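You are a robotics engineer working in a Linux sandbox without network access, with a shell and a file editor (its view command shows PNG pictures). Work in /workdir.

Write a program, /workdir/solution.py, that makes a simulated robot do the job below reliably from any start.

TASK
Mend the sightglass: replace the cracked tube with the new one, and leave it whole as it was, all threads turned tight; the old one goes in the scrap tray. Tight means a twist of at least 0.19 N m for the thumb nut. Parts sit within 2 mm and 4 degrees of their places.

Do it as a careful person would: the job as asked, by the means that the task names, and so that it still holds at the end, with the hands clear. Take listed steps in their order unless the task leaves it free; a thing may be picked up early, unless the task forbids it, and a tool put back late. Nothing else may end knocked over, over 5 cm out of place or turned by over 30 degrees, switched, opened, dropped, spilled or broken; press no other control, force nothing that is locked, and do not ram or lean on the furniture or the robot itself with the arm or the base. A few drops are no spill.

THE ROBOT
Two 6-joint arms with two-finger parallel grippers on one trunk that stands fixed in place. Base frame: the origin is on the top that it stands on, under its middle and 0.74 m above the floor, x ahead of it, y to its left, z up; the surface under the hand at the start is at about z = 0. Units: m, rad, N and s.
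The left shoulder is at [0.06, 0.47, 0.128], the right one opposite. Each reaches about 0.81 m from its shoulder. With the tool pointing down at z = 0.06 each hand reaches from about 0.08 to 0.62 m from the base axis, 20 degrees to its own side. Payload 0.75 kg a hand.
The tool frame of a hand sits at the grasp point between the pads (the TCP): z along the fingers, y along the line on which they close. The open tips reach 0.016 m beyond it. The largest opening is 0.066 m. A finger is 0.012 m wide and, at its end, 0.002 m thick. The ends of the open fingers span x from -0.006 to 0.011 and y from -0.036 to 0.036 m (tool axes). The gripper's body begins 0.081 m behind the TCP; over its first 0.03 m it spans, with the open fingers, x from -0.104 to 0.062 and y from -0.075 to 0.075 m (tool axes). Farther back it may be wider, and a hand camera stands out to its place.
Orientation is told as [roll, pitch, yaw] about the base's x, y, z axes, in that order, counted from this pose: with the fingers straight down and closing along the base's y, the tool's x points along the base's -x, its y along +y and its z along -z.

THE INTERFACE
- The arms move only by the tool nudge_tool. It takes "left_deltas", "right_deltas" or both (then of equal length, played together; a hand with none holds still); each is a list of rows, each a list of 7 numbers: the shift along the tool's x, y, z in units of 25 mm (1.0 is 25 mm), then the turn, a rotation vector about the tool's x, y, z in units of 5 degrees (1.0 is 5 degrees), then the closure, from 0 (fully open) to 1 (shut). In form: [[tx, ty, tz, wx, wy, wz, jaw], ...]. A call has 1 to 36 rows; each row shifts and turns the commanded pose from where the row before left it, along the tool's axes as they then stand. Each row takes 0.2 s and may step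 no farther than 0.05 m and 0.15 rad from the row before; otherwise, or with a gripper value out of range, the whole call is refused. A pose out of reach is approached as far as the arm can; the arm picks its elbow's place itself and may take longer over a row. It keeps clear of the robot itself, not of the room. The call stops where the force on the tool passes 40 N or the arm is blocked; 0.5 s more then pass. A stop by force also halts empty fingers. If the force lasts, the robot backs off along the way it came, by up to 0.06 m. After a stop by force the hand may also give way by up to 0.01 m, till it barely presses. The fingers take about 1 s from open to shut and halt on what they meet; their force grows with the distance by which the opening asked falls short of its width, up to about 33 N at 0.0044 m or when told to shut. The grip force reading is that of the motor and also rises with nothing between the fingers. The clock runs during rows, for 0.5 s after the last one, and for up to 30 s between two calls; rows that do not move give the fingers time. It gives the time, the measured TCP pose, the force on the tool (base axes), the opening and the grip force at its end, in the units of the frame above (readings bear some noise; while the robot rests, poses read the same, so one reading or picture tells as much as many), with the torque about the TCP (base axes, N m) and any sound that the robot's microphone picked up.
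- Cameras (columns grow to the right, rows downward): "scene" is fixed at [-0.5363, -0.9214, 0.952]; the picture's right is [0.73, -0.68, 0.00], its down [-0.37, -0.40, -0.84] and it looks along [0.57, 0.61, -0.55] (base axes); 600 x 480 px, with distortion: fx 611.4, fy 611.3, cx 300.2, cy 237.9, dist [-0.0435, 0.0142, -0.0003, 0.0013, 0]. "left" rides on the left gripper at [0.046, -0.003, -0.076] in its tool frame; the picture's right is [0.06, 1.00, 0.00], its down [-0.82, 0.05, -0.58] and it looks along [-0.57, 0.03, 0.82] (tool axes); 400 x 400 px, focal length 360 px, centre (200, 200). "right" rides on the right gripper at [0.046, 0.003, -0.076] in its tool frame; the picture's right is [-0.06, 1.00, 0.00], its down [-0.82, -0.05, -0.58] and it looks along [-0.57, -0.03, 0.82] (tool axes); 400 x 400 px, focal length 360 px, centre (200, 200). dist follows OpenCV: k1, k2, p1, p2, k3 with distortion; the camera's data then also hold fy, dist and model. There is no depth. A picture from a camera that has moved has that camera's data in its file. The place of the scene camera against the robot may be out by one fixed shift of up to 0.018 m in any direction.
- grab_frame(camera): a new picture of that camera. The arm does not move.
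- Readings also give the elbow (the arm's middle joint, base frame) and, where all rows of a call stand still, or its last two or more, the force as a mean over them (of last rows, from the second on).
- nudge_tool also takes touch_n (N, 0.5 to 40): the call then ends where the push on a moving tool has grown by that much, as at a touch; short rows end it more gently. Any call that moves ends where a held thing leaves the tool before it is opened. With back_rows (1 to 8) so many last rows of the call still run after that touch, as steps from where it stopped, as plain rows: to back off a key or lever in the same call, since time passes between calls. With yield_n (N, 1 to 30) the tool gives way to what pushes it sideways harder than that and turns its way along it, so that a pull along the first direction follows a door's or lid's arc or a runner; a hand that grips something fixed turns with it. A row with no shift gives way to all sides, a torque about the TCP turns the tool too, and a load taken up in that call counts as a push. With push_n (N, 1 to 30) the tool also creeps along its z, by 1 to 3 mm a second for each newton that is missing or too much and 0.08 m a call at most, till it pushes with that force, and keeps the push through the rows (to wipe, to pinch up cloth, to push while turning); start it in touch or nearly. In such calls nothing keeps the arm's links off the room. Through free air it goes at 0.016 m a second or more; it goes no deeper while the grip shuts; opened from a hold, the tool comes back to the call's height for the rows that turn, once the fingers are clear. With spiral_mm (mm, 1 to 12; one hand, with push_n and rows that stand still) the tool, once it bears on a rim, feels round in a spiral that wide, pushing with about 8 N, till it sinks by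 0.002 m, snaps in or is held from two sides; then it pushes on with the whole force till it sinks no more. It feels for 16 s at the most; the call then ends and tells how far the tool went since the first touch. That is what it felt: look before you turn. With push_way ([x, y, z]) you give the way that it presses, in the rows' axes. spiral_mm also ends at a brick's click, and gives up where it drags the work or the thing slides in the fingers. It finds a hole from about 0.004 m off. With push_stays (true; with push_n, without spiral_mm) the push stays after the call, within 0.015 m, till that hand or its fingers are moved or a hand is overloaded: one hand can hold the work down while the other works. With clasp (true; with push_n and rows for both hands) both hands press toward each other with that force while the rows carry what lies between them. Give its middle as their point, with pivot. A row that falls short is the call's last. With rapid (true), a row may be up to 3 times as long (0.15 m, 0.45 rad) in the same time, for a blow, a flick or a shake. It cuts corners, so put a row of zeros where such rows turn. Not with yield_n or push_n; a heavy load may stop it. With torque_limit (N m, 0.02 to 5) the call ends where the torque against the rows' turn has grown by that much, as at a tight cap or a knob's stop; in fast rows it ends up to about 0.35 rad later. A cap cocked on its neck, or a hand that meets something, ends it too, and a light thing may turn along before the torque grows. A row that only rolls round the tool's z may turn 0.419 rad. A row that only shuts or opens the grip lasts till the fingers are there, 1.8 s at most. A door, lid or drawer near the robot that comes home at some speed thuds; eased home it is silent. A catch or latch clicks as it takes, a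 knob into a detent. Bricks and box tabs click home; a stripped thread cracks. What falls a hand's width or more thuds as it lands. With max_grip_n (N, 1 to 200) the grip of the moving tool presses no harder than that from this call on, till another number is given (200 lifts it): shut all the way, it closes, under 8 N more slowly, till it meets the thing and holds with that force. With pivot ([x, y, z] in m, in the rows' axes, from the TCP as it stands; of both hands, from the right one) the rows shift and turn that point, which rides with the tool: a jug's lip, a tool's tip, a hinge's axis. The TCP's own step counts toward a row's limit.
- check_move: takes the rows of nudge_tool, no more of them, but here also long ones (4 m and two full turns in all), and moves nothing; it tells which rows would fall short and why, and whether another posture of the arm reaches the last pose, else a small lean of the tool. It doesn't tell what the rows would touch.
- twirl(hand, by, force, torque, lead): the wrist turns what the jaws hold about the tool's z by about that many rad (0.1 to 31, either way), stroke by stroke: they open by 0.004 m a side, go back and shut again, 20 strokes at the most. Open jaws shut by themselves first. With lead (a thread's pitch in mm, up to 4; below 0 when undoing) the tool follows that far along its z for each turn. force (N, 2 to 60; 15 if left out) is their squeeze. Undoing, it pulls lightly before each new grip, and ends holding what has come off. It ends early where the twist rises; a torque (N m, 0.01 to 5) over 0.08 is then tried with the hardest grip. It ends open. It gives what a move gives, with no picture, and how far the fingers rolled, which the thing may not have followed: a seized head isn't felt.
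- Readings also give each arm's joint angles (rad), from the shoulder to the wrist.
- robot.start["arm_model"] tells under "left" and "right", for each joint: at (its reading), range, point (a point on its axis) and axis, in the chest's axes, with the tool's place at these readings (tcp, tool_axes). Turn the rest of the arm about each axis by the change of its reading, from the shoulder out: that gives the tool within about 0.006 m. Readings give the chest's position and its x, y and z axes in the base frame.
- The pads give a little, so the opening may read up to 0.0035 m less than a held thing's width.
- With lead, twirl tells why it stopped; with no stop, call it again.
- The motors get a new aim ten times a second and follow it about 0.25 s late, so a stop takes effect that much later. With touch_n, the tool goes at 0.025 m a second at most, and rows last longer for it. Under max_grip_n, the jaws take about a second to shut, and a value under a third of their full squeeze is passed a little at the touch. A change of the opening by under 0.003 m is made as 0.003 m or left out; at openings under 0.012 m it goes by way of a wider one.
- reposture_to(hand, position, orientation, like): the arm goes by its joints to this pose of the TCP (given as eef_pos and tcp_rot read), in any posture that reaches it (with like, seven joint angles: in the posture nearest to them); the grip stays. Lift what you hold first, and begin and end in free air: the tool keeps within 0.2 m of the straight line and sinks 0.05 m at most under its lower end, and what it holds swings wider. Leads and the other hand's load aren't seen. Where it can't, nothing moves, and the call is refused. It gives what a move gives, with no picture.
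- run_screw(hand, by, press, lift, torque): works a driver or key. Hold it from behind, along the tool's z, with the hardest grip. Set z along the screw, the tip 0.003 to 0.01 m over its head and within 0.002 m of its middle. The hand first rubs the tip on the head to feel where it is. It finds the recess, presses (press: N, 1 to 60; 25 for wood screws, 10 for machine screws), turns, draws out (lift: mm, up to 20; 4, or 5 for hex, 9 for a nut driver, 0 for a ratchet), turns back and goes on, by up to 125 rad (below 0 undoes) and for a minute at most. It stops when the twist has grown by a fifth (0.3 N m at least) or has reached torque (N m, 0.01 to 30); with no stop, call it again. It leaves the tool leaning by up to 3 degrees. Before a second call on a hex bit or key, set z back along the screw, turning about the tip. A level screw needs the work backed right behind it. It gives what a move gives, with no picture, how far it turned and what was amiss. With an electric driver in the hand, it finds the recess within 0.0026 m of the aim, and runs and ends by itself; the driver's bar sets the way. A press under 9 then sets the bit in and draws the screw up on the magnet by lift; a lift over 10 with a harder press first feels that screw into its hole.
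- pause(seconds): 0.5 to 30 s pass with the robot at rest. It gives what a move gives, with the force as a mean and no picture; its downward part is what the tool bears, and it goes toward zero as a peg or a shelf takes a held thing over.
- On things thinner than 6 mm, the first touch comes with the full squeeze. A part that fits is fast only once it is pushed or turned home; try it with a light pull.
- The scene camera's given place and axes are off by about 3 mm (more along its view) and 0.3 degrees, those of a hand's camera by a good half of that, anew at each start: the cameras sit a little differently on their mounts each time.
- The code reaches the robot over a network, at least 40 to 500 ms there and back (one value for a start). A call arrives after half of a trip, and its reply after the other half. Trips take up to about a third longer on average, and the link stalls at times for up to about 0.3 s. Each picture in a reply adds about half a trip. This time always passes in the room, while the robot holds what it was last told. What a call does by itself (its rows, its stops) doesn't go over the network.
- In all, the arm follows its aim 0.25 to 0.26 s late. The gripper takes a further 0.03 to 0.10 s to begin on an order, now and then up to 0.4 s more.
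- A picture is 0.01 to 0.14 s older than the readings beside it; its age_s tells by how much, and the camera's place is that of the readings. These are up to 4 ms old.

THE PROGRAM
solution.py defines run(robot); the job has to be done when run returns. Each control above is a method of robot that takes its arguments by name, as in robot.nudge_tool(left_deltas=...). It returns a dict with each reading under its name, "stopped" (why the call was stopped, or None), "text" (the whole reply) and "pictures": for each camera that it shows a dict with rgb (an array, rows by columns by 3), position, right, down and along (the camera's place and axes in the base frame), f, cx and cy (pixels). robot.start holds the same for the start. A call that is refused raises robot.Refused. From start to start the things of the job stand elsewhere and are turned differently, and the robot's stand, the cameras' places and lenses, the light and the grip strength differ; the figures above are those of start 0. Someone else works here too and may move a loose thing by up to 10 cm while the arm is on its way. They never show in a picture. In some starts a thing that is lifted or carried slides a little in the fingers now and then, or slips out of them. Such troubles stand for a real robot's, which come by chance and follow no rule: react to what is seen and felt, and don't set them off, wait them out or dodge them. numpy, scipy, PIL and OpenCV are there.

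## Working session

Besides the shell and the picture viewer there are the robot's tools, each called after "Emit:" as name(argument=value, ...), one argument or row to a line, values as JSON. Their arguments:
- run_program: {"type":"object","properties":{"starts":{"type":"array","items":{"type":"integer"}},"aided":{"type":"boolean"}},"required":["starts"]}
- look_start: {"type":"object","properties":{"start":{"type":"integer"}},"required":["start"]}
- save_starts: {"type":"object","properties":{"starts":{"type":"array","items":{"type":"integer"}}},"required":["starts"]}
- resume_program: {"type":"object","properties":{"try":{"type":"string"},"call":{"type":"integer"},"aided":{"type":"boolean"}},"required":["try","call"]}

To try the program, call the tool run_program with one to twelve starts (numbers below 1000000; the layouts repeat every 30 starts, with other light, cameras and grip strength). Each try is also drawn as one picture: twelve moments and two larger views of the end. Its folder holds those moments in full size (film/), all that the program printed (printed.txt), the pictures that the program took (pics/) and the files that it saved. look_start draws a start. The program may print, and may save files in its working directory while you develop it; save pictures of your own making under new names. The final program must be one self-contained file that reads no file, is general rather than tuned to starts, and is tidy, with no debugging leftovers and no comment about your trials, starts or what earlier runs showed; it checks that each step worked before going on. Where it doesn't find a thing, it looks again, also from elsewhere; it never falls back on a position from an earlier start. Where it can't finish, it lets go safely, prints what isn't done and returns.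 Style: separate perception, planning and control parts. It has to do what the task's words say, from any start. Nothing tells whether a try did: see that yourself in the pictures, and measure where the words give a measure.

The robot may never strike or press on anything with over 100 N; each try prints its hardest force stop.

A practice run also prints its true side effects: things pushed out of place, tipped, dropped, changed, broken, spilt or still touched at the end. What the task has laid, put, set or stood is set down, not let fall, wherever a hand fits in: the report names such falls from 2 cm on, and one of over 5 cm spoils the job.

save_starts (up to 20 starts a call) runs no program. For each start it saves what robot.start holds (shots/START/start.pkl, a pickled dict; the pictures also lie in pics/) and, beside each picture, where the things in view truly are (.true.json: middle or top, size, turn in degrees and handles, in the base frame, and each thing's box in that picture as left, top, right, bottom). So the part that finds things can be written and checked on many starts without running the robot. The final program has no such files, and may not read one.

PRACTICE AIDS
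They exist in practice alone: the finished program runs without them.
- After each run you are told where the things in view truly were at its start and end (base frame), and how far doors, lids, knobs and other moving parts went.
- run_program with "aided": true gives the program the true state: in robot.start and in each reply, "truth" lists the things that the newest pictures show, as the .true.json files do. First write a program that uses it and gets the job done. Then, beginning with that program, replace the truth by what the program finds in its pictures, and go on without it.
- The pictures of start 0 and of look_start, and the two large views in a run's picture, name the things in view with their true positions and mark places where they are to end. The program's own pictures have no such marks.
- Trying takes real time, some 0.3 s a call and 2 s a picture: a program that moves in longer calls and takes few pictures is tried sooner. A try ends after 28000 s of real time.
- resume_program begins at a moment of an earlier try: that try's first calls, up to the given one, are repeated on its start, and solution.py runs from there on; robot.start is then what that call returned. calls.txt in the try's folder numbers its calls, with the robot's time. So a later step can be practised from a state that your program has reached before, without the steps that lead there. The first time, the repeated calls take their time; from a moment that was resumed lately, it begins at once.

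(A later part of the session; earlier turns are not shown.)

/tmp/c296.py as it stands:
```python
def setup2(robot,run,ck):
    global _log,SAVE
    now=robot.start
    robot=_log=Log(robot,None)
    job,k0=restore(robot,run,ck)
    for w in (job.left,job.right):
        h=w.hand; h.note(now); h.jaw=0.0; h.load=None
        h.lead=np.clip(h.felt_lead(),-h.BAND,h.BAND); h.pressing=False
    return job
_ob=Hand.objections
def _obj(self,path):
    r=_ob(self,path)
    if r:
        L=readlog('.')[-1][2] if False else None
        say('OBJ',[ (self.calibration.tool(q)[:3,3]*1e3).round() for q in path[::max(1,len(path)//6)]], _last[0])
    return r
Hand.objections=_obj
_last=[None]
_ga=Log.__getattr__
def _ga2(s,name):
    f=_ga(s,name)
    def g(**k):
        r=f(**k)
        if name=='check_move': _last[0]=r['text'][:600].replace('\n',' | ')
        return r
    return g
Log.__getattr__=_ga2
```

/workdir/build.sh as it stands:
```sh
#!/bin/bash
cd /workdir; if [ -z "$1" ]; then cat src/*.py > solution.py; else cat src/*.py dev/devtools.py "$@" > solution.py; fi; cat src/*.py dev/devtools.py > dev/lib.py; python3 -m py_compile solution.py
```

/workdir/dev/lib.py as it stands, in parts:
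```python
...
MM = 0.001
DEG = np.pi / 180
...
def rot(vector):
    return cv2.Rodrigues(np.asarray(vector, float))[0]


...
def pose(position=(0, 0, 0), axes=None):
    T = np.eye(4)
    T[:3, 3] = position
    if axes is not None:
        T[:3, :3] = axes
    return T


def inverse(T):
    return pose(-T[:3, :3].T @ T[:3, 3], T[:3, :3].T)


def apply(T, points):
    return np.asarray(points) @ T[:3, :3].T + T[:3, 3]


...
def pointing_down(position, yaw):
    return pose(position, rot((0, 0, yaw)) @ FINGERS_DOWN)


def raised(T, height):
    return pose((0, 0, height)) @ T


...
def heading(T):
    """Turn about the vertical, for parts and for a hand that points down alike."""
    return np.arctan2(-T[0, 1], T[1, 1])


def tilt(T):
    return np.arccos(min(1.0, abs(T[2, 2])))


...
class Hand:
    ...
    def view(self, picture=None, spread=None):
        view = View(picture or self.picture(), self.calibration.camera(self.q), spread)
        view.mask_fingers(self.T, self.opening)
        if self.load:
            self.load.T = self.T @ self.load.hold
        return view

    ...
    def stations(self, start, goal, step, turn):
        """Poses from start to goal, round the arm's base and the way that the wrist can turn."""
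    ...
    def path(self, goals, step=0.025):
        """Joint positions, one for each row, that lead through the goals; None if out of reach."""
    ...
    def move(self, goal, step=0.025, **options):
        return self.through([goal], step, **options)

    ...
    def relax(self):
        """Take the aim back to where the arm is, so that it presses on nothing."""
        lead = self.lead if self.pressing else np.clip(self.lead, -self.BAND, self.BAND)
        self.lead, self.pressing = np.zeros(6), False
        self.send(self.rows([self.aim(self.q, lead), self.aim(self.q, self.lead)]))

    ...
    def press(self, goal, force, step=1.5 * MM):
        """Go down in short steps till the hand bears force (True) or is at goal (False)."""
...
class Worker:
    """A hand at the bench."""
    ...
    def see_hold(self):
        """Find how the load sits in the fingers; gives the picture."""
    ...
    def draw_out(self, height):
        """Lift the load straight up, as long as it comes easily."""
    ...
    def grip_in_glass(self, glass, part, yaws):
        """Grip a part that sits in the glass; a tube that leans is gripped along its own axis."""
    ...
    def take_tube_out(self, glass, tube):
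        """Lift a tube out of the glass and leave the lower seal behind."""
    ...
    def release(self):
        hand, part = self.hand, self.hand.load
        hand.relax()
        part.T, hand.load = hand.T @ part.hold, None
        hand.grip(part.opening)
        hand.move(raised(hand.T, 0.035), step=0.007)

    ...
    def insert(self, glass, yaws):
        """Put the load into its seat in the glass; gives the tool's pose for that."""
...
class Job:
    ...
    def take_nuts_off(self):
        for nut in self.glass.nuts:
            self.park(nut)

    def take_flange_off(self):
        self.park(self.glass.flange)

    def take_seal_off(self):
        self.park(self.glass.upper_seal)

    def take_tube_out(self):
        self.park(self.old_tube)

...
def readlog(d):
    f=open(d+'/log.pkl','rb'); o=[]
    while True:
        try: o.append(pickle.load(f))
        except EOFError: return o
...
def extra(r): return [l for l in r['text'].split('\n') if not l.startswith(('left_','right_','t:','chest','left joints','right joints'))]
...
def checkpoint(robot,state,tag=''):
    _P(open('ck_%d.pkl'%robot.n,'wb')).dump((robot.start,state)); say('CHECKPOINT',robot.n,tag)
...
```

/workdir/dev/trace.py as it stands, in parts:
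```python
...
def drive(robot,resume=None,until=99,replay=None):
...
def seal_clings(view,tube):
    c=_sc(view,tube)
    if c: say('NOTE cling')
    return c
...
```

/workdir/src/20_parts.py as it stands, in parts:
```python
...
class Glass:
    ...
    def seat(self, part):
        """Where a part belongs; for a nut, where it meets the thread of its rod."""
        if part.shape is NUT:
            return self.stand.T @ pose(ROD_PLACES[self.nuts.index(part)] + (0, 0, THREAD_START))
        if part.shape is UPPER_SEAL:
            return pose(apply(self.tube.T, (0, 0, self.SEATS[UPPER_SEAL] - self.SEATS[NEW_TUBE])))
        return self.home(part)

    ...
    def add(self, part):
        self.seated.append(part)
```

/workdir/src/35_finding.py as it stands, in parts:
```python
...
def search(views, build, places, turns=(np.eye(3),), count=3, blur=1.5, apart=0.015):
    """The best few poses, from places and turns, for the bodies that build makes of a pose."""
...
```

Emit:
resume_program(
  try="144_start285",
  call=272,
  aided=true,
)

```text
start 285: the program ran to its end; ended at 850 s after 157 calls; force stops 0; side effects: sg tube old was dropped, not set down; picture: runs/152_start285/film.png
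truly, at the start (base frame, m): new tube middle [0.248, 0.438, 0.038], turned 176.0 degrees; top flange middle [0.17, 0.11, 0.152], turned -90.0 degrees; thumb nut middle [0.214, 0.11, 0.164], turned -90.0 degrees; thumb nut middle [0.148, 0.148, 0.164], turned -90.0 degrees; thumb nut middle [0.148, 0.072, 0.164], turned -90.0 degrees; cracked tube middle [0.17, 0.11, 0.099], turned -90.0 degrees; scrap tray top [0.086, -0.194, 0.004], turned -64.0 degrees; leaflet middle [0.437, 0.276, 0.133], turned -108.0 degrees
truly, at the end (base frame, m): 
^^^^^^^^^^^^^^^^^^^^^^^^^^^^^^^^^^^
  File "solution.py", line 2154, in transfer
    self.fetch(worker, part)
    ~~~~~~~~~~^^^^^^^^^^^^^^
  File "solution.py", line 2138, in fetch
    worker.take_from_table(part)
    ~~~~~~~~~~~~~~~~~~~~~~^^^^^^
  File "solution.py", line 1713, in take_from_table
    grip = self.best_of(part, table_grips(part))
  File "solution.py", line 1561, in best_of
    return best_pose(self.bench, self.hand, poses, swept_hull(part.opening), [part, *ignored],
                     rise, liked, T)
  File "solution.py", line 1039, in best_pose
    raise Unreachable(f"the {hand.side} hand has no room to get there")
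<run_path>.Unreachable: the left hand has no room to get there
[291] grasp ['cracked tube'] True t614 p [158.72  92.07 140.02] yaw60  w42.8 Fz0 Tz-0.02 
[312] draw_out  True t646 p [160.96  98.17 154.19] yaw60  w42.8 Fz-3 Tz-0.01 
[313] NOTE dropped cracked tube [173.94 116.27 106.34] []
[321] NOTE on glass True [160.56  96.53  69.96] tilt 3.291366726887109
[331] grasp ['cracked tube'] True t683 p [159.87  92.53 142.45] yaw-0  w42.8 Fz2 Tz0.05 
[351] draw_out  True t714 p [170.91  92.04 158.03] yaw-0  w42.5 Fz-6 Tz0.01 
[353]   fit find_hold b:0.70/174 body[-2.95  0.24 -0.43 -0.09 -0.91  0.  ]
[353]   fit find_hold b:0.79/175 body[-0.09  0.2  -0.26 -0.03  0.01 -0.  ]
[353]   fit find_hold b:0.79/175 body[ 0.9   0.2  -3.24 -0.03  0.01  0.  ]
[353]   fit find_hold b:0.58/177 body[-1.21  0.03  0.15  0.1  -1.1   0.  ]
[353]   hold cracked tube [-4.35  0.2  -0.35 -0.03 -1.99  0.  ] NOTE slid
[353] NOTE cling
[357]   fit find_hold b:0.79/176 body[-0.08 -0.2   0.05  0.16 -0.03  0.  ]
[357]   fit find_hold b:0.79/176 body[-0.09 -0.21  0.05  0.16 -0.04  0.  ]
[357]   fit find_hold b:0.79/176 body[ 0.9  -0.2  -2.93  0.16 -0.03  0.  ]
[357]   fit find_hold b:0.58/176 body[-1.08 -0.25  0.29  0.29 -1.02 -0.  ]
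[357]   hold cracked tube [-0.08 -0.2   0.05  0.16 -0.03  0.  ] 
[372] insert   t748 p [167.66 111.37 134.01] yaw-0  w42.5 Fz17 Tz0.04 
[375] release   t753 p [167.61 112.04 168.22] yaw-0  w55.4 Fz-6 Tz0.01 
[387] grasp ['cracked tube'] True t772 p [168.88 110.63 136.83] yaw-0  w42.5 Fz0 Tz0.00 
[406] draw_out  True t802 p [178.23 107.95 150.28] yaw-1  w42.1 Fz-6 Tz0.06 
[407] NOTE dropped cracked tube [168.56 109.08 106.79] []
[415] NOTE on glass False [168.56 109.08   0.  ] tilt 0.0
[419] NOTE seek cracked tube [168.56 109.08   0.  ] [167.87  41.73  22.06]
[431] NOTE seek cracked tube [167.87  41.73  22.06] [207.24 -70.15  21.83]
```

```bash
cd /workdir && head -c 900 runs/152_start285/printed.txt; python3 - <<'EOF'
import sys; sys.path.insert(0,'/workdir/dev')
from lib import *
L=readlog('/workdir/runs/152_start285')
for n in [*range(290,315),*range(402,409)]:
    name,k,r=L[n-274]
    if name=='nudge_tool': print(n,len(k['left_deltas']),r['t'],np.array(r['left_eef_pos'])*1e3,np.array(r['left_tcp_rot'])/DEG,r['left_width'],r['left_grasp_force'],r['left_contact_force'],r['stopped'],[e for e in extra(r) if e.strip()])
    else: print(n,name)
EOF
```

```text
start []
leaning 0.3310720370889069 (np.float64(0.771506822140803), array([171.94, 116.94,  69.2 ]), array([-0.18, -0.33,  0.93]), np.float64(22.127143812763148), array([0.17, 0.1 , 0.1 ])) 0.5011236667633057
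Traceback (most recent call last):
  File "solution.py", line 2556, in run
    job.take_tube_out(); job.put_tube_in(); peek('end')
    ~~~~~~~~~~~~~~~~~^^
  File "solution.py", line 2223, in take_tube_out
    self.park(self.old_tube)
    ~~~~~~~~~^^^^^^^^^^^^^^^
  File "solution.py", line 2187, in park
    self.transfer(self.left, part, lambda: self.put_on_table(self.left))
    ~~~~~~~~~~~~~^^^^^^^^^^^^^^^^^^^^^^^^^^^^^^^^^^^^^^^^^^^^^^^^^^^^^^^
  File "solution.py", line 2154, in transfer
    self.fetch(worker, part)
    ~~~~~~~~~~^^^^^^^^^^^^^^
  File "solution.py", line 2138, in fetch
    worker.take_from_table(part)
    ~~~~~~~~~~~~~~~~~~~~~~^^^^^^
  File "solution.py", line 171290 4 612.1 [163.9  97.6 135.7] [  2.01 -24.01  57.81] 0.0558 0.1 [0.5, -2.7, -5.4] None []
291 2 613.7 [164.3  97.6 137.1] [  2.01 -24.01  58.1 ] 0.0428 32.5 [0.6, -2.2, 0.1] None []
292 3 615.3 [164.8  97.5 135.8] [  1.89 -23.72  58.21] 0.0428 33.0 [0.8, -9.8, 1.4] None []
293 3 616.9 [164.7  97.7 135.6] [  1.78 -23.78  58.1 ] 0.0428 33.1 [1.5, -5.3, 12.3] None []
294 3 618.4 [164.6  97.8 135.5] [  1.78 -23.89  57.98] 0.0428 33.2 [0.4, -4.3, 13.9] None []
295 3 620.0 [165.5 100.2 135.4] [  1.78 -20.51  57.47] 0.0428 33.0 [0.6, -12.1, 2.5] None []
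296 3 621.6 [165.5 100.3 135.2] [  1.38 -20.68  58.1 ] 0.0428 32.7 [-0.8, -3.1, 7.6] None []
297 3 623.1 [165.4 100.3 135.1] [  1.32 -20.68  58.1 ] 0.0428 33.2 [-2.1, -2.1, 12.8] None []
298 3 624.7 [165.2 100.  134.6] [  1.2  -20.57  58.1 ] 0.0428 32.6 [-2.5, -4.3, 15.3] None []
299 3 626.3 [166.4 102.7 136. ] [  1.43 -17.59  57.52] 0.0428 32.8 [1.4, -13.0, 0.4] None []
300 3 627.9 [166.5 102.8 135.7] [  1.32 -17.59  57.93] 0.0428 33.2 [-1.4, -0.9, 7.3] None []
301 3 629.4 [166.5 102.8 135.7] [  1.32 -17.48  57.87] 0.0428 32.5 [-1.4, -7.9, 11.6] None []
302 3 631.0 [165.8 102.  135.3] [  1.2 -17.3  58.1] 0.0428 33.1 [-0.8, -6.0, 16.3] None []
303 3 632.6 [167.8 104.8 138.2] [  1.6  -14.73  57.47] 0.0428 33.3 [1.3, -14.1, 0.7] None []
304 3 634.1 [168.3 105.  136.7] [  1.6  -14.09  57.93] 0.0428 33.1 [1.4, -13.4, 1.2] None []
305 3 635.7 [168.  105.4 136.5] [  1.38 -14.5   57.7 ] 0.0428 33.1 [-1.0, 0.1, 3.8] None []
306 3 637.3 [167.9 105.1 136.2] [  1.2  -14.38  57.98] 0.0428 33.3 [-2.8, -5.3, 13.7] None []
307 3 638.8 [167.  104.2 135.7] [  0.86 -14.04  58.1 ] 0.0428 32.5 [-2.0, -9.2, 17.2] None []
308 1 640.0 [166.8 104.1 135.7] [  0.92 -13.98  57.98] 0.0428 32.9 [-1.4, 3.2, -1.9] None []
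309 3 641.6 [166.4 104.3 137.5] [  1.09 -14.09  57.87] 0.0428 32.8 [-0.2, -1.4, -5.7] None []
310 3 643.2 [167.1 104.2 141.9] [  1.03 -14.09  57.93] 0.0428 32.7 [-0.3, -0.8, -4.8] None []
311 3 644.7 [166.8 104.4 148.2] [  0.69 -13.81  57.98] 0.0428 32.7 [1.1, -5.6, -2.0] None []
312 3 646.3 [166.4 103.9 150.5] [  0.69 -13.81  58.1 ] 0.0428 33.0 [-1.6, 9.2, -3.4] None []
313 9 648.8 [165.6  97.9 174.5] [  1.49 -23.32  58.21] 0.0 23.6 [-0.3, -3.0, 1.6] stopped in row 6 (left hand): the held thing left the tool; the commanded pose is now the measured one ['stopped in row 6 (left hand): the held thing left the tool; the commanded pose is now the measured one']
314 2 650.9 [165.8  97.6 174.1] [  1.38 -23.2   58.21] 0.0562 0.0 [1.0, -4.6, 1.7] None []
402 1 795.1 [182.7 115.3 133. ] [ 0.69  9.11 -2.98] 0.0421 32.7 [2.2, -5.0, 7.9] None []
403 3 796.7 [182.5 115.3 135.4] [ 0.57  9.11 -3.09] 0.0421 32.1 [2.1, -6.0, -2.8] None []
404 3 798.3 [181.9 116.5 139.1] [ 0.8   9.22 -3.21] 0.0421 32.3 [-0.2, -0.1, -5.4] None []
405 3 799.9 [183.5 114.6 143.9] [ 0.57  8.88 -2.69] 0.0421 32.9 [-0.6, 2.1, -5.1] None []
406 3 801.5 [182.5 114.5 145.5] [ 0.69  9.11 -2.69] 0.0421 32.0 [0.5, -0.7, -5.8] None []
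407 9 804.8 [174.7 116.3 178.2] [ 1.38 -0.11 -2.81] 0.0 25.4 [-0.4, 1.4, 0.2] stopped in row 9 (left hand): the held thing left the tool; the commanded pose is now the measured one ['heard: thud', 'stopped in row 9 (left hand): the held thing left the tool; the commanded pose is now the measured one']
408 2 807.0 [174.9 116.4 178. ] [ 1.49 -0.29 -2.81] 0.0565 0.0 [0.3, -1.1, 1.4] None []
```

```bash
cd /workdir && head -3 runs/152_start285/calls.txt; tail -1 runs/152_start285/calls.txt; cat > /tmp/t285b.py <<'EOF'
def st(): return [(t['name'][-4:],t['centre'],t['tilt']) for t in _log.truth if ('seal' in t['name'] or 'cracked' in t['name']) and t['centre'][2]>.03]
def peek(tag):
    _log.grab_frame(camera='left'); print(tag,st())
def run(robot):
    job=setup2(robot,'145_start285',274)
    left,glass=job.left,job.glass; hand=left.hand; hand.jaw=1.0
    peek('start'); start=hand.T; goal=pointing_down((0.16888,0.11063,0.135),heading(start))
    for T in hand.stations(start,raised(goal,0.026),0.005,0.1)+[raised(goal,z) for z in (0.031,0.036,0.041,0.046)]:
        hand.move(T,rest=2); print(hand.T[:3,3]*1e3,'%.1f'%(tilt(hand.T)/DEG),hand.opening,hand.force,end=' '); peek('')
EOF
./build.sh dev/trace.py /tmp/c296.py /tmp/t285b.py; grep -n "801\.[0-9] s" runs/152_start285/calls.txt
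```

```text
1 0.7 s grab_frame
2 3.7 s check_move
3 8.3 s nudge_tool
429 849.4 s grab_frame
404:404 801.5 s nudge_tool
```

Emit:
resume_program(
  try="152_start285",
  call=404,
  aided=true,
)

```text
start 285: the program ran to its end; ended at 823 s after 19 calls; force stops 1, the hardest at 62 N; side effects: none; picture: runs/153_start285/film.png
truly, at the start (base frame, m): new tube middle [0.248, 0.438, 0.038], turned 176.0 degrees; top flange middle [0.17, 0.11, 0.152], turned -90.0 degrees; thumb nut middle [0.214, 0.11, 0.164], turned -90.0 degrees; thumb nut middle [0.148, 0.148, 0.164], turned -90.0 degrees; thumb nut middle [0.148, 0.072, 0.164], turned -90.0 degrees; cracked tube middle [0.17, 0.11, 0.099], turned -90.0 degrees; scrap tray top [0.086, -0.194, 0.004], turned -64.0 degrees; leaflet middle [0.437, 0.276, 0.133], turned -108.0 degrees
truly, at the end (base frame, m): 
start []
[176.04  97.24 169.66] 8.4 0.0 [4.56, -9.38, 1.13]  []
[174.72  99.34 167.52] 6.1 0.0 [4.41, -9.33, 0.26]  []
[172.64 103.75 165.32] 4.2 0.0 [3.71, -9.61, 0.3]  []
[170.34 107.28 163.32] 2.0 0.0 [3.74, -9.56, -0.03]  []
[168.55 111.1  161.33] 0.1 0.0 [3.51, -9.38, 0.8]  []
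[168.54 111.75 165.3 ] 0.3 0.0 [0.45, -0.39, -5.23]  []
[168.99 110.81 171.43] 0.2 0.0 [-0.26, -1.28, -5.45]  []
[169.08 110.76 175.55] 0.2 0.0 [0.31, -1.26, -5.6]  []
[168.93 110.35 184.04] 0.1 0.0 [-0.88, 0.85, -4.51]  []
```

```bash
cd /workdir && cat > /tmp/t285c.py <<'EOF'
def st(): return [(t['name'][-4:],t['centre'],t['tilt']) for t in _log.truth if ('seal' in t['name'] or 'cracked' in t['name']) and t['centre'][2]>.03]
def peek(tag):
    _log.grab_frame(camera='left'); print(tag,st())
def rock_out(self):
    hand = self.hand
    hand.press(raised(hand.T, -6 * MM), 7)
    start, edge = hand.T, pose((-0.022, 0, hand.load.height))
    for angle in (3, 6, 9):
        tipped = start @ edge @ pose(axes=rot((0, angle * DEG, 0))) @ inverse(edge)
        hand.move(raised(tipped, -2 * MM), rest=2)
        hand.pressing = True
        hand.press(raised(tipped, -6 * MM), 10)
    hand.relax()
    self.draw_out(0.014); peek('drawn')
    for T in hand.stations(hand.T,raised(start,0.026),0.005,0.1)+[raised(start,z) for z in (0.031,0.036,0.041,0.046)]:
        hand.move(T,rest=2); print(_log.t,hand.T[:3,3]*1e3,'%.1f'%(tilt(hand.T)/DEG),hand.opening,hand.force,end=' '); peek('')
Worker.rock_out=rock_out
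def run(robot):
    job=setup2(robot,'145_start285',274)
    left,glass=job.left,job.glass; hand=left.hand
    peek('start')
    try:
        left.take_tube_out(glass,job.old_tube)
    except Exception as e: print(repr(e))
    print(''.join(l[:120] for l in open('say.txt') if re.search('NOTE|grasp|!!|insert|release|draw',l))[:5000])
import re
EOF
./build.sh dev/trace.py /tmp/c296.py /tmp/t285c.py
```

```text
(no output)
```

Emit:
resume_program(
  try="144_start285",
  call=272,
  aided=true,
)

```text
start 285: the program ran to its end; ended at 670 s after 58 calls; force stops 0; side effects: sg tube old is still touched; picture: runs/154_start285/film.png
truly, at the start (base frame, m): new tube middle [0.248, 0.438, 0.038], turned 176.0 degrees; top flange middle [0.17, 0.11, 0.152], turned -90.0 degrees; thumb nut middle [0.214, 0.11, 0.164], turned -90.0 degrees; thumb nut middle [0.148, 0.148, 0.164], turned -90.0 degrees; thumb nut middle [0.148, 0.072, 0.164], turned -90.0 degrees; cracked tube middle [0.17, 0.11, 0.099], turned -90.0 degrees; scrap tray top [0.086, -0.194, 0.004], turned -64.0 degrees; leaflet middle [0.437, 0.276, 0.133], turned -108.0 degrees
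truly, at the end (base frame, m): 
start []
drawn []
655.0 [162.51  96.52 159.92] 15.5 0.0428 [-1.24, 9.47, -2.92]  []
657.2 [161.39  93.86 161.36] 19.0 0.0428 [-1.08, 9.91, -3.07]  []
659.5 [158.98  91.25 165.22] 22.3 0.0428 [-1.17, 10.57, -3.45]  []
661.7 [159.39  91.49 168.71] 22.6 0.0428 [-0.32, 0.33, -5.33]  []
664.0 [158.81  91.57 176.84] 22.1 0.0428 [-0.04, -0.75, -5.49]  []
666.3 [159.13  91.71 180.13] 22.3 0.0428 [-0.1, -0.68, -5.61]  []
668.5 [159.65  91.74 184.86] 22.0 0.0428 [-0.05, -0.87, -5.46]  []
[290] grasp ['cracked tube'] True t612 p [158.52  91.68 140.4 ] yaw60  w42.8 Fz0 Tz-0.06 
[316] draw_out  True t653 p [163.9   98.55 154.55] yaw60  w42.8 Fz-5 Tz-0.02 
[332]   hold cracked tube [-8.92 -0.13 -0.64  0.27 -5.72 -0.01] NOTE slid
```

```bash
cd /workdir && for f in $(ls -d runs/*_start*/say.txt | tail -150); do awk -v f=$f '/===== take_tube_out/{g=1} /===== put_tube_in/{g=0} g&&/grasp/{for(i=1;i<=NF;i++) if($i~/^w[0-9]/) a=$i} g&&/draw_out/{for(i=1;i<=NF;i++) if($i~/^w[0-9]/) printf "%s>%s ", a,$i}' $f; done | tr ' ' '\n' | sort | uniq -c | sort -rn | head -12; grep -l "NOTE dropped" runs/*/say.txt | while read f; do echo $f $(grep "NOTE dropped" $f | cut -c1-70 | tr '\n' '|'); done | cut -c1-260 | tail -50
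```

```text
     53 w42.9>w42.9
     45 w42.8>w42.8
     14 w43.0>w43.0
      7 w42.7>w42.7
      1 w43.3>w43.1
runs/052_start181/say.txt [458] NOTE dropped thumb nut [179.33 271.65 103.63] [([0.179, 0.271, 0|
runs/053_start181/say.txt [343] NOTE dropped new tube [274.85 249.51 117.58] [([0.31, 0.344, 0.0|
runs/054_start181/say.txt [454] NOTE dropped thumb nut [208.48 218.24 144.9 ] [([0.203, 0.227, 0|
runs/059_start181/say.txt [72] NOTE dropped thumb nut [216.64 206.7 154.59] [([0.246, 0.149, 0.|
runs/060_start181/say.txt [229] NOTE dropped top flange [164.35 140.6 182.81] [([0.219, 0.114, |
runs/061_start181/say.txt [258] NOTE dropped upper seal [244.24 144.41 180.65] [([0.22, 0.11, 0.|
runs/062_start181/say.txt [310] NOTE dropped cracked tube [217.05 88.5 180.81] [([0.276, 0.314|
runs/063_start181/say.txt [69] NOTE dropped thumb nut [214.46 205.95 149.59] [([0.243, 0.152, 0.|[144] NOTE dropped thumb nut [ 61.77 154.08 105.89] [([0.161, 0.268, 0|
runs/064_start181/say.txt [225] NOTE dropped top flange [163.41 139.63 181.39] [([0.22, 0.109, 0|[289] NOTE dropped upper seal [245.91 143.73 182.09] [([0.22, 0.11, 0.|
runs/065_start181/say.txt [226] NOTE dropped top flange [131.09 163.9 181.28] [([0.108, 0.116, |
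runs/066_start181/say.txt [256] NOTE dropped upper seal [261.07 169.6 173.44] [([0.22, 0.11, 0.|
runs/067_start181/say.txt [310] NOTE dropped cracked tube [182.23 -17.4 150.98] [([0.276, 0.314|[341] NOTE dropped cracked tube [174.71 12.81 101.98] [([0.276, 0.314|
runs/068_start181/say.txt [809] NOTE dropped cracked tube [241.88 -70.71 96.04] [([0.22, 0.109,|
runs/069_start181/say.txt [812] NOTE dropped cracked tube [243.88 -71.69 95.78] [([0.22, 0.109,|
runs/070_start181/say.txt [314] NOTE dropped cracked tube [182.64 -18.25 149.86] [([0.276, 0.314|
runs/071_start181/say.txt [315] NOTE dropped cracked tube [184.48 -19.07 149.83] [([0.276, 0.314|
runs/072_start191/say.txt [239] NOTE dropped top flange [249.83 284.02 60.37] [([0.245, 0.269, |
runs/079_start304/say.txt [233] NOTE dropped top flange [189.54 289.36 18.49] [([0.194, 0.288, |
runs/081_start306/say.txt [218] NOTE dropped top flange [-30.66 249.12 39.06] [([-0.04, 0.251, |
runs/086_start343/say.txt [394] NOTE dropped upper seal [ 49.61 138.31 137.81] [([0.084, 0.16, 0|
runs/086_start348/say.txt [369] NOTE dropped upper seal [-102.5 275. 228.52] [([-0.089, -0.|
runs/091_start340/say.txt [466] NOTE dropped upper seal [ -4.36 95.73 102.53] [([0.17, 0.06, 0.|
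runs/097_start328/say.txt [490] NOTE dropped upper seal [309.05 470.66 13.81] [([0.17, 0.109, 0|
runs/098_start343/say.txt [394] NOTE dropped upper seal [ 49.61 138.31 137.81] [([0.084, 0.16, 0|[436] NOTE dropped upper seal [-79.14 281.6 9.55] [([-0.086, 0.279,|
runs/099_start340/say.txt [466] NOTE dropped upper seal [ -4.36 95.73 102.53] [([0.17, 0.06, 0.|
runs/100_start343/say.txt [394] NOTE dropped upper seal [ 49.61 138.31 137.81] [([0.084, 0.16, 0|
runs/107_start340/say.txt [466] NOTE dropped upper seal [ -4.36 95.73 102.53] [([0.17, 0.06, 0.|
runs/145_start296/say.txt [220] NOTE dropped top flange [ -0.98 239.74 10.33] [([-0.008, 0.218,|
runs/152_start285/say.txt [313] NOTE dropped cracked tube [173.94 116.27 106.34] []|[407] NOTE dropped cracked tube [168.56 109.08 106.79] []|
```

```bash
cd /workdir && sed -n '/\[375\] release/,/\[407\]/p' runs/152_start285/say.txt | cut -c1-200; ls runs/152_start285/fits | tr '\n' ' '; python3 - <<'EOF'
import cv2,glob,numpy as np
fs=sorted(glob.glob('/workdir/runs/152_start285/fits/*.jpg')); seen={}
for f in fs: seen[f.split('/')[-1][:4]]=f
fs=list(seen.values())[:8]; print(fs)
ims=[cv2.resize(cv2.imread(f),(400,400)) for f in fs]
while len(ims)<8: ims.append(np.zeros_like(ims[0]))
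cv2.imwrite('/tmp/m285.png',np.vstack([np.hstack(ims[:4]),np.hstack(ims[4:8])]))
EOF
```

```text
[375] release   t753 p [167.61 112.04 168.22] yaw-0  w55.4 Fz-6 Tz0.01 
[379]   fit sight b:0.70/264 cracked:0.82/139 view[-0.25 -0.19 -0.07  0.07  0.04  0.01] body[-0.95 -0.   -0.29 -0.17  0.87  0.  ]
[386] descend  True t770 p [168.58 110.42 135.73] yaw-0 miss [-0.18 -0.09 -0.06 -0.02  0.05  0.23] w56.2 Fz-4 Tz0.04 
[387] grasp ['cracked tube'] True t772 p [168.88 110.63 136.83] yaw-0  w42.5 Fz0 Tz0.00 
[390] press  True t777 p [169.27 110.12 136.08] yaw-1 miss [ 0.39 -0.51  5.24 -0.54 -0.39 -0.45] w42.5 Fz19 Tz-0.06 
[394] press  True t783 p [171.52 109.45 136.1 ] yaw-1 miss [-1.71 -0.63  4.95 -0.57  0.05  0.24] w42.1 Fz15 Tz0.09 
[398] press  True t789 p [174.94 108.98 137.04] yaw-1 miss [-2.28 -1.05  5.03 -0.55  0.16 -0.03] w42.1 Fz18 Tz-0.12 
[401] press  True t794 p [178.75 108.61 137.76] yaw-1 miss [-2.51 -1.37  5.09 -0.53  0.28 -0.31] w42.1 Fz16 Tz-0.10 
[406] draw_out  True t802 p [178.23 107.95 150.28] yaw-1  w42.1 Fz-6 Tz0.06 
[407] NOTE dropped cracked tube [168.56 109.08 106.79] []
0279_001.jpg 0279_002.jpg 0279_003.jpg 0279_004.jpg 0321_005.jpg 0321_006.jpg 0321_007.jpg 0325_008.jpg 0353_009.jpg 0353_010.jpg 0353_011.jpg 0353_012.jpg 0357_013.jpg 0357_014.jpg 0357_015.jpg 0357_016.jpg 0357_017.jpg 0379_018.jpg 0415_019.jpg 0415_020.jpg 0415_021.jpg 0419_022.jpg 0419_023.jpg 0419_024.jpg 0419_025.jpg 0419_026.jpg 0419_027.jpg 0423_028.jpg 0423_029.jpg 0423_030.jpg 0423_031.jpg 0423_032.jpg 0423_033.jpg 0427_034.jpg 0427_035.jpg 0427_036.jpg 0427_037.jpg 0427_038.jpg 0427_039.jpg 0431_040.jpg 0431_041.jpg 0431_042.jpg 0431_043.jpg 0431_044.jpg 0431_045.jpg ['/workdir/runs/152_start285/fits/0279_004.jpg', '/workdir/runs/152_start285/fits/0321_007.jpg', '/workdir/runs/152_start285/fits/0325_008.jpg',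 '/workdir/runs/152_start285/fits/0353_012.jpg', '/workdir/runs/152_start285/fits/0357_017.jpg', '/workdir/runs/152_start285/fits/0379_018.jpg', '/workdir/runs/152_start285/fits/0415_021.jpg', '/workdir/runs/152_start285/fits/0419_027.jpg']
```

View /tmp/m285.png

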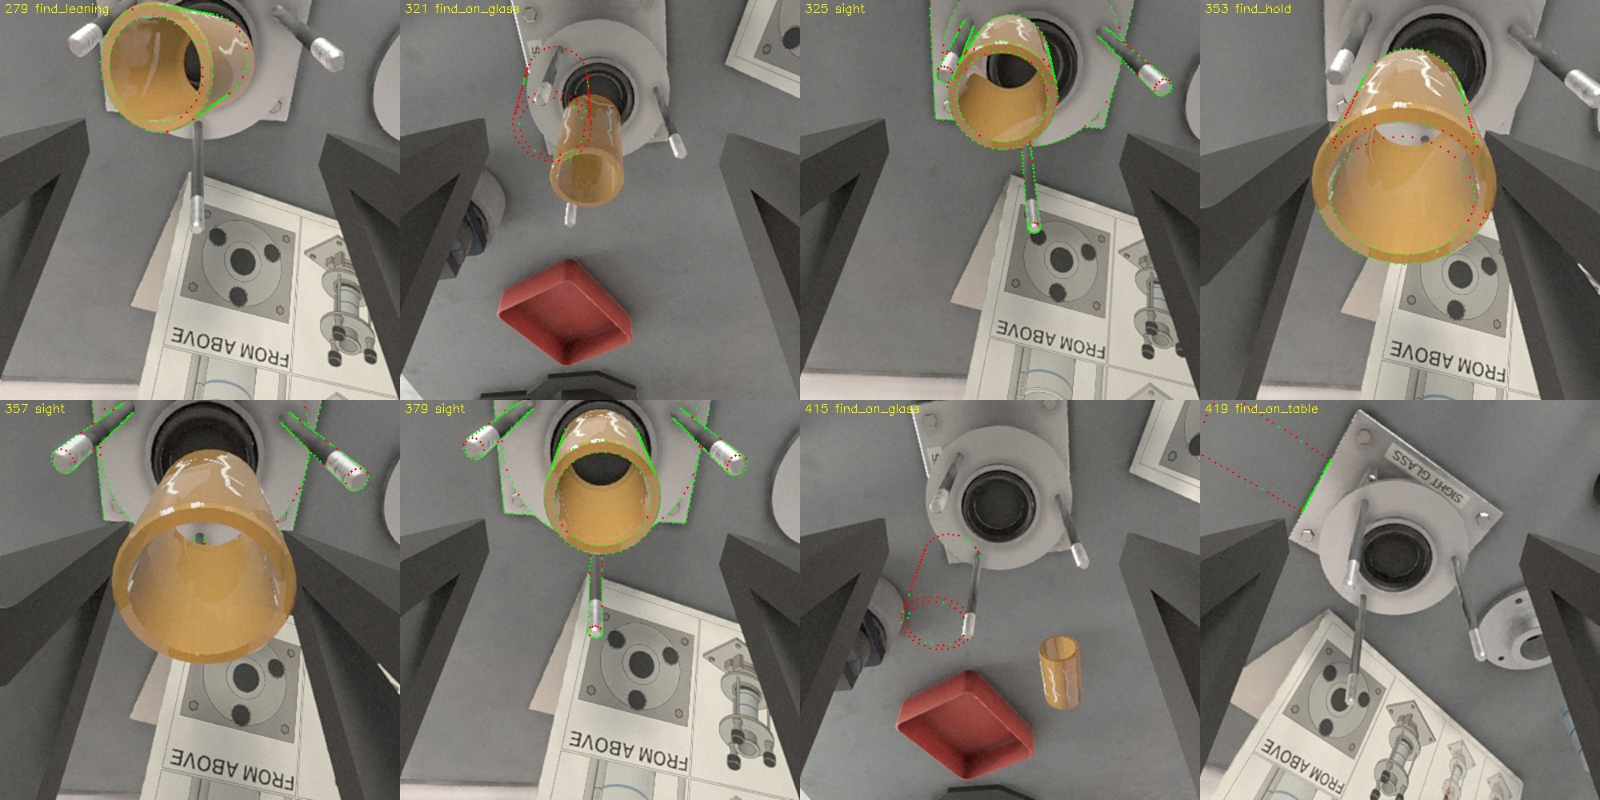

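```bash
cd /workdir && cat > /tmp/cyc.py <<'EOF'
import re
def run(robot):
    global SAVE
    SAVE=False
    job=drive(robot,until=1)
    left,glass=job.left,job.glass; hand=left.hand; tube=job.old_tube
    job.take_nuts_off(); job.take_flange_off(); job.take_seal_off(); checkpoint(_log,(job,5),'take_seal_off')
    rng=np.random.default_rng(0); yaws=glass.rod_yaws[:1]
    try:
        for k in range(14):
            left.grip_in_glass(glass,tube,yaws); w=hand.opening; h=tube.hold
            left.rock_out(); view=hand.view(left.see_hold())
            print(k,w,hand.opening,'hold at mouth',apply(tube.hold,(0,0,0.0755))*1e3,'tip',apply(tube.hold,(0,0,0.059))*1e3,seal_clings(view,tube),flush=True)
            left.insert(glass,yaws+rng.uniform(-7,7)*DEG); left.release(); tube.T=glass.seat(tube); glass.add(tube)
    except Exception as e: print(repr(e),_log.n)
    print(''.join(l[:120] for l in open('say.txt') if re.search('NOTE|!!',l))[:3000])
EOF
./build.sh dev/trace.py /tmp/cyc.py
```

```text
(no output)
```

Emit:
run_program(
  starts=[285,276],
  aided=true,
)

```text
start 285: the program ran to its end; ended at 2665 s after 1546 calls; force stops 0; side effects: sg tube old is still touched; picture: runs/155_start285/film.png
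truly, at the start (base frame, m): new tube middle [0.248, 0.438, 0.038], turned 176.0 degrees; top flange middle [0.17, 0.11, 0.152], turned -90.0 degrees; thumb nut middle [0.214, 0.11, 0.164], turned -90.0 degrees; thumb nut middle [0.148, 0.148, 0.164], turned -90.0 degrees; thumb nut middle [0.148, 0.072, 0.164], turned -90.0 degrees; cracked tube middle [0.17, 0.11, 0.099], turned -90.0 degrees; scrap tray top [0.086, -0.194, 0.004], turned -64.0 degrees; leaflet middle [0.437, 0.276, 0.133], turned -108.0 degrees
truly, at the end (base frame, m): rubber seal middle [0.171, 0.109, 0.065], turned -103.0 degrees; rubber seal middle [0.036, 0.246, 0.006], turned -67.0 degrees; top flange middle [0.188, 0.289, 0.017], turned -90.0 degrees; thumb nut middle [-0.023, 0.175, 0.018], turned -33.0 degrees; thumb nut middle [-0.055, 0.245, 0.018], turned -38.0 degrees; thumb nut middle [-0.105, 0.305, 0.018], turned -63.0 degrees; cracked tube middle [0.171, 0.111, 0.123], turned -99.0 degrees; scrap tray top [0.086, -0.194, 0.004], turned -64.0 degrees; can bell middle [-0.1, 0.09, 0.015], turned -77.0 degrees; leaflet middle [0.437, 0.276, 0.133], turned -108.0 degrees; scrap tray middle [0.086, -0.194, 0.02], turned -64.0 degrees
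0 0.0428 0.0428 hold at mouth [-0.13  0.23 -0.7 ] tip [-0.57  0.18 15.79] False
1 0.0428 0.0428 hold at mouth [-1.14  0.25 -1.85] tip [-1.04  0.19 14.65] False
2 0.0428 0.0428 hold at mouth [-0.68  0.22 -0.28] tip [-0.61  0.15 16.22] False
3 0.0421 0.0421 hold at mouth [-1.61  0.34 -0.45] tip [-1.47  0.32 16.05] False
4 0.0421 0.0418 hold at mouth [-0.88  0.13 -1.32] tip [-1.06  0.09 15.18] False
5 0.0414 0.0414 hold at mouth [-1.61  0.15 -1.31] tip [-1.6   0.1  15.19] False
Unfinished('the cracked tube does not go into its seat') 1546
[181]   hold thumb nut [1.13 0.   4.16 0.01 1.73 0.  ] NOTE slid
[652]   hold cracked tube [ 3.92  0.05 -0.23 -0.07  4.03 -0.  ] NOTE slid
[873]   hold cracked tube [ 3.47  0.66 -0.35 -0.57  3.21 -0.02] NOTE slid

start 276: the program ran to its end; ended at 1743 s after 1090 calls; force stops 0; side effects: none; picture: runs/155_start276/film.png
truly, at the start (base frame, m): new tube middle [0.13, 0.277, 0.038], turned -169.0 degrees; top flange middle [0.12, 0.11, 0.152], turned -90.0 degrees; thumb nut middle [0.164, 0.11, 0.164], turned -90.0 degrees; thumb nut middle [0.098, 0.148, 0.164], turned -90.0 degrees; thumb nut middle [0.098, 0.072, 0.164], turned -90.0 degrees; cracked tube middle [0.12, 0.11, 0.099], turned -90.0 degrees; leaflet middle [0.433, 0.25, 0.133], turned -88.0 degrees
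truly, at the end (base frame, m): 
0 0.0429 0.0429 hold at mouth [-0.53  0.18 -0.65] tip [-0.53  0.16 15.85] False
1 0.0429 0.0429 hold at mouth [ 0.15 -0.06 -1.98] tip [-0.78  0.12 14.49] False
2 0.0429 0.0429 hold at mouth [-0.32  0.19 -2.37] tip [-0.4   0.15 14.13] False
3 0.0426 0.0426 hold at mouth [ 0.04 -0.03  0.49] tip [ 0.17  0.1  16.99] False
4 0.0416 0.0416 hold at mouth [-0.33  0.26 -1.62] tip [-0.29  0.15 14.88] False
5 0.0419 0.0419 hold at mouth [-0.48  0.26 -1.03] tip [-0.6   0.26 15.47] False
6 0.0427 0.0427 hold at mouth [-0.12  0.03  0.29] tip [-0.07  0.13 16.79] False
7 0.0427 0.0427 hold at mouth [-0.25  0.04 -1.23] tip [-0.29  0.07 15.27] False
8 0.0429 0.0429 hold at mouth [-0.35  0.21 -3.16] tip [-0.35  0.14 13.34] False
9 0.0429 0.0429 hold at mouth [-0.25  0.19 -0.66] tip [-0.27  0.15 15.84] False
10 0.0427 0.0427 hold at mouth [ 0.22 -0.03 -0.38] tip [-0.17  0.15 16.11] False
11 0.0419 0.0418 hold at mouth [ 0.09 -0.04 -1.92] tip [-0.79  0.07 14.55] False
12 0.0427 0.0427 hold at mouth [ 0.44  0.07 -1.29] tip [ 0.21  0.17 15.21] False
13 0.0422 0.0419 hold at mouth [ 0.73 -0.16 -0.83] tip [-0.23  0.15 15.64] False
[364]   hold cracked tube [-4.21  0.58 -0.44 -0.45 -3.7   0.02] NOTE slid
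[945]   hold cracked tube [-4.23  0.51 -0.54 -0.43 -3.53  0.01] NOTE slid
[1065]   hold cracked tube [-4.68  1.14 -0.55 -0.97 -4.06  0.03] NOTE slid
```

```bash
cd /workdir && python3 - <<'EOF'
import sys,re; sys.path.insert(0,'/workdir/dev')
from lib import *
L=readlog('/workdir/runs/155_start285')
last=None
for n,(name,k,r) in enumerate(L):
    if n>560 and r.get('truth') and name=='grab_frame':
        s=[(t['centre'],t['tilt'],t['yaw']) for t in r['truth'] if 'seal' in t['name'] and t['centre'][2]>0.03 or 'cracked' in t['name']]
        if n<720 or n%5==0: print(n,s)
EOF
grep -n "press\|descend" runs/155_start285/say.txt | awk -F'[][]' '$2>600 && $2<900' | cut -c1-150 | head -50
```

```text
572 [([0.17, 0.111, 0.064], 0, -91.0), ([0.167, 0.108, 0.123], 1, -106.0)]
594 [([0.171, 0.111, 0.064], 0, -91.0), ([0.171, 0.111, 0.123], 1, -105.0)]
607 [([0.171, 0.111, 0.064], 0, -91.0), ([0.168, 0.108, 0.122], 1, -106.0)]
621 [([0.171, 0.111, 0.064], 0, -92.0), ([0.171, 0.109, 0.124], 1, -106.0)]
652 [([0.17, 0.112, 0.064], 0, -90.0), ([0.167, 0.111, 0.123], 3, -109.0)]
670 [([0.169, 0.111, 0.064], 0, -90.0), ([0.169, 0.111, 0.124], 1, -109.0)]
687 [([0.169, 0.111, 0.064], 0, -90.0), ([0.168, 0.11, 0.124], 1, -108.0)]
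700 [([0.17, 0.111, 0.064], 0, -90.0), ([0.17, 0.11, 0.123], 1, -108.0)]
712 [([0.169, 0.111, 0.064], 0, -90.0), ([0.167, 0.111, 0.122], 1, -109.0)]
890 [([0.17, 0.108, 0.064], 0, -91.0), ([0.17, 0.112, 0.124], 1, -100.0)]
1075 [([0.17, 0.108, 0.064], 0, -90.0), ([0.169, 0.109, 0.123], 1, -100.0)]
1090 [([0.17, 0.108, 0.064], 0, -91.0), ([0.17, 0.111, 0.124], 1, -99.0)]
1105 [([0.169, 0.109, 0.064], 0, -90.0), ([0.168, 0.108, 0.122], 1, -100.0)]
1260 [([0.17, 0.109, 0.064], 0, -96.0), ([0.169, 0.108, 0.122], 1, -99.0)]
1500 [([0.17, 0.109, 0.064], 0, -99.0), ([0.171, 0.109, 0.122], 1, -100.0)]
251:[605] press  True t1124 p [165.92 109.6  145.12] yaw-8 miss [ 0.31  0.64 12.12  0.09  0.14 -0.65] w42.1 Fz16 Tz-0.26 TRUE [0.168, 0.11] foot 0.07 
258:[612] descend  True t1137 p [168.52 108.93 150.74] yaw-7 miss [ 0.09  0.01 -0.34  0.1  -0.02  0.31] w42.1 Fz-4 Tz-0.01 TRUE [0.171, 0.108] foot 0.
259:[619] press  True t1148 p [169.85 107.65 143.41] yaw-7 miss [ 1.42 -1.28 10.33 -0.53 -0.33  0.05] w42.1 Fz16 Tz0.06 TRUE [0.172, 0.107] foot 0.068
266:[629] descend  True t1165 p [165.32 111.06 150.11] yaw-7 miss [-0.28 -0.59 -0.96  0.03  0.2   0.03] w42.1 Fz3 Tz-0.04 TRUE [0.167, 0.111] foot 0.0
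267:[637] press  True t1178 p [167.84 110.67 142.53] yaw-7 miss [ 2.24 -0.98  9.47 -0.34 -0.67 -0.06] w41.8 Fz17 Tz-0.06 TRUE [0.169, 0.111] foot 0.06
268:[640] descend  True t1184 p [167.2  110.67 153.11] yaw-8 miss [ 0.3   0.32 -0.96  0.11 -0.05 -0.09] w41.8 Fz3 Tz0.00 TRUE [0.168, 0.111] foot 0.07
269:[648] press  True t1196 p [167.16 110.67 142.72] yaw-8 miss [ 0.25  0.32  6.65 -0.01 -0.1  -0.12] w41.8 Fz15 Tz-0.09 TRUE [0.168, 0.111] foot 0.06
276:[658] descend  True t1214 p [165.55 110.06 151.99] yaw-7 miss [-0.05 -0.43  1.13 -0.44 -0.01  0.18] w41.8 Fz-3 Tz0.05 TRUE [0.169, 0.109] foot 0.0
277:[668] press  True t1230 p [165.21 111.64 140.33] yaw-8 miss [-0.4   1.15  7.47  0.11  0.1  -0.56] w41.8 Fz16 Tz-0.21 TRUE [0.168, 0.111] foot 0.06
284:[677] descend  True t1245 p [165.78 110.24 150.46] yaw-7 miss [ 0.09 -0.2  -0.21  0.01  0.27 -0.03] w41.8 Fz-3 Tz-0.05 TRUE [0.169, 0.11] foot 0.0
285:[685] press  True t1258 p [166.1  111.16 142.84] yaw-8 miss [ 0.42  0.73 10.17 -0.05 -0.13 -0.17] w41.8 Fz16 Tz-0.23 TRUE [0.169, 0.11] foot 0.068
292:[691] descend  True t1268 p [166.67 110.63 150.45] yaw-7 miss [-0.44  0.04 -0.2  -0.02 -0.04  0.1 ] w41.8 Fz-2 Tz-0.03 TRUE [0.17, 0.11] foot 0.07
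293:[698] press  True t1280 p [167.52 111.43 141.75] yaw-8 miss [ 0.41  0.84  9.09 -0.1  -0.16 -0.29] w41.8 Fz15 Tz-0.21 TRUE [0.171, 0.111] foot 0.06
300:[703] descend  True t1288 p [164.25 110.76 149.66] yaw-8 miss [-0.34 -0.13 -1.05 -0.2   0.03 -0.09] w41.8 Fz4 Tz0.04 TRUE [0.167, 0.11] foot 0.075
301:[710] press  True t1299 p [164.7  111.46 141.13] yaw-8 miss [ 0.1   0.57  8.42  0.1   0.08 -0.28] w41.8 Fz15 Tz-0.16 TRUE [0.168, 0.111] foot 0.06
308:[715] descend  True t1308 p [165.78 111.94 150.64] yaw-7 miss [ 0.12 -0.1   0.05 -0.03  0.05  0.09] w41.8 Fz-3 Tz-0.03 TRUE [0.169, 0.111] foot 0.
309:[726] press  True t1325 p [165.84 112.71 138.03] yaw-8 miss [ 0.18  0.67  5.44 -0.09  0.04 -0.51] w41.8 Fz17 Tz-0.27 TRUE [0.169, 0.112] foot 0.06
313:[738] descend  True t1344 p [169.13 111.86 135.51] yaw-1 miss [ 0.34 -0.16 -0.1  -0.01 -0.11 -0.13] w55.8 Fz4 Tz-0.02 
315:[741] press  True t1349 p [168.95 112.45 134.51] yaw-1 miss [ 0.1   0.1   5.99  0.06 -0.   -0.  ] w42.1 Fz18 Tz0.00 TRUE [0.17, 0.112] foot 0.061 
316:[744] press  True t1354 p [172.08 111.58 135.48] yaw-0 miss [-0.82 -0.84  5.92  0.01  0.24  0.12] w42.1 Fz16 Tz-0.03 TRUE [0.171, 0.112] foot 0.06
317:[747] press  True t1359 p [175.51 111.31 136.42] yaw-0 miss [-1.4  -1.06  6.03 -0.11  0.2   0.09] w42.1 Fz15 Tz0.01 TRUE [0.173, 0.111] foot 0.06 
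318:[750] press  True t1364 p [179.13 111.56 137.23] yaw-1 miss [-1.82 -0.78  6.2  -0.16  0.27 -0.22] w41.8 Fz16 Tz-0.03 TRUE [0.175, 0.111] foot 0.06
331:[765] descend  True t1386 p [168.1  110.32 149.87] yaw4 miss [ 0.06  0.34 -0.35 -0.1   0.09  0.26] w42.1 Fz3 Tz0.01 TRUE [0.169, 0.11] foot 0.076 
332:[776] press  True t1404 p [169.88 110.35 135.06] yaw4 miss [ 1.84  0.37  2.85 -0.09 -0.33 -0.1 ] w41.8 Fz16 Tz-0.10 TRUE [0.171, 0.11] foot 0.061 
336:[788] descend  True t1422 p [170.11 110.25 135.32] yaw-1 miss [-0.45 -0.02 -0.28  0.16 -0.11 -0.07] w55.8 Fz4 Tz-0.01 
338:[790] press  True t1426 p [169.42 110.15 134.73] yaw-1 miss [ 0. -0.  6. -0. -0.  0.] w41.4 Fz12 Tz0.10 TRUE [0.171, 0.11] foot 0.061 tilt 0
339:[793] press  True t1431 p [172.95 109.77 135.6 ] yaw-1 miss [-0.43 -0.32  5.82 -0.06 -0.1  -0.05] w41.4 Fz18 Tz0.06 TRUE [0.173, 0.11] foot 0.061 
340:[796] press  True t1435 p [176.79 109.8  136.84] yaw-1 miss [-0.59 -0.23  6.23 -0.17  0.08 -0.08] w41.4 Fz18 Tz0.00 TRUE [0.175, 0.11] foot 0.06 t
341:[800] press  True t1442 p [180.82 109.54 137.77] yaw-1 miss [-0.61 -0.44  6.54 -0.33  0.17  0.14] w41.4 Fz17 Tz0.07 TRUE [0.177, 0.109] foot 0.06 
354:[816] descend  True t1466 p [167.34 109.63 149.14] yaw5 miss [-0.34 -0.12 -1.13 -0.07  0.24 -0.09] w41.4 Fz3 Tz0.02 TRUE [0.169, 0.11] foot 0.075 
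355:[827] press  True t1483 p [167.88 108.12 138.09] yaw5 miss [ 0.2  -1.63  5.82 -0.56 -0.18  0.11] w41.4 Fz17 Tz0.08 TRUE [0.17, 0.108] foot 0.064 t
362:[832] descend  True t1492 p [167.82 110.04 149.71] yaw5 miss [ 0.34  0.19 -0.48  0.2  -0.02 -0.21] w41.4 Fz4 Tz0.04 TRUE [0.17, 0.11] foot 0.075 t
363:[842] press  True t1508 p [167.57 108.13 138.49] yaw5 miss [ 0.09 -1.72  6.31 -0.6  -0.06  0.11] w41.4 Fz18 Tz0.10 TRUE [0.169, 0.108] foot 0.064 
370:[849] descend  True t1520 p [168.22 109.95 150.63] yaw5 miss [-0.53 -0.13  0.48 -0.03 -0.12 -0.15] w41.4 Fz-4 Tz0.01 TRUE [0.17, 0.11] foot 0.076 
371:[859] press  True t1536 p [169.7  109.1  137.98] yaw5 miss [ 0.95 -0.98  5.83 -0.54 -0.22 -0.17] w41.4 Fz17 Tz-0.06 TRUE [0.171, 0.109] foot 0.064
378:[863] descend  True t1543 p [166.   109.47 149.82] yaw5 miss [-0.16 -0.41 -0.29  0.04  0.09  0.25] w41.4 Fz4 Tz-0.02 TRUE [0.168, 0.109] foot 0.07
379:[871] press  True t1556 p [168.46 109.35 141.67] yaw5 miss [ 2.3  -0.53  9.56 -0.52 -0.25 -0.18] w41.8 Fz19 Tz-0.03 TRUE [0.169, 0.109] foot 0.067
386:[878] descend  True t1568 p [167.04 111.41 149.96] yaw5 miss [ 0.07 -0.01  0.2  -0.19  0.04  0.1 ] w41.8 Fz-5 Tz-0.04 TRUE [0.17, 0.111] foot 0.07
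387:[888] press  True t1584 p [167.53 107.92 140.67] yaw5 miss [ 0.57 -3.5   8.92 -1.09 -0.3  -0.15] w41.4 Fz13 Tz0.14 TRUE [0.17, 0.107] foot 0.067 t
394:[893] descend  True t1592 p [166.99 108.91 149.45] yaw5 miss [ 0.29  0.03 -0.24  0.18  0.02  0.12] w41.8 Fz4 Tz0.04 TRUE [0.169, 0.109] foot 0.075
```

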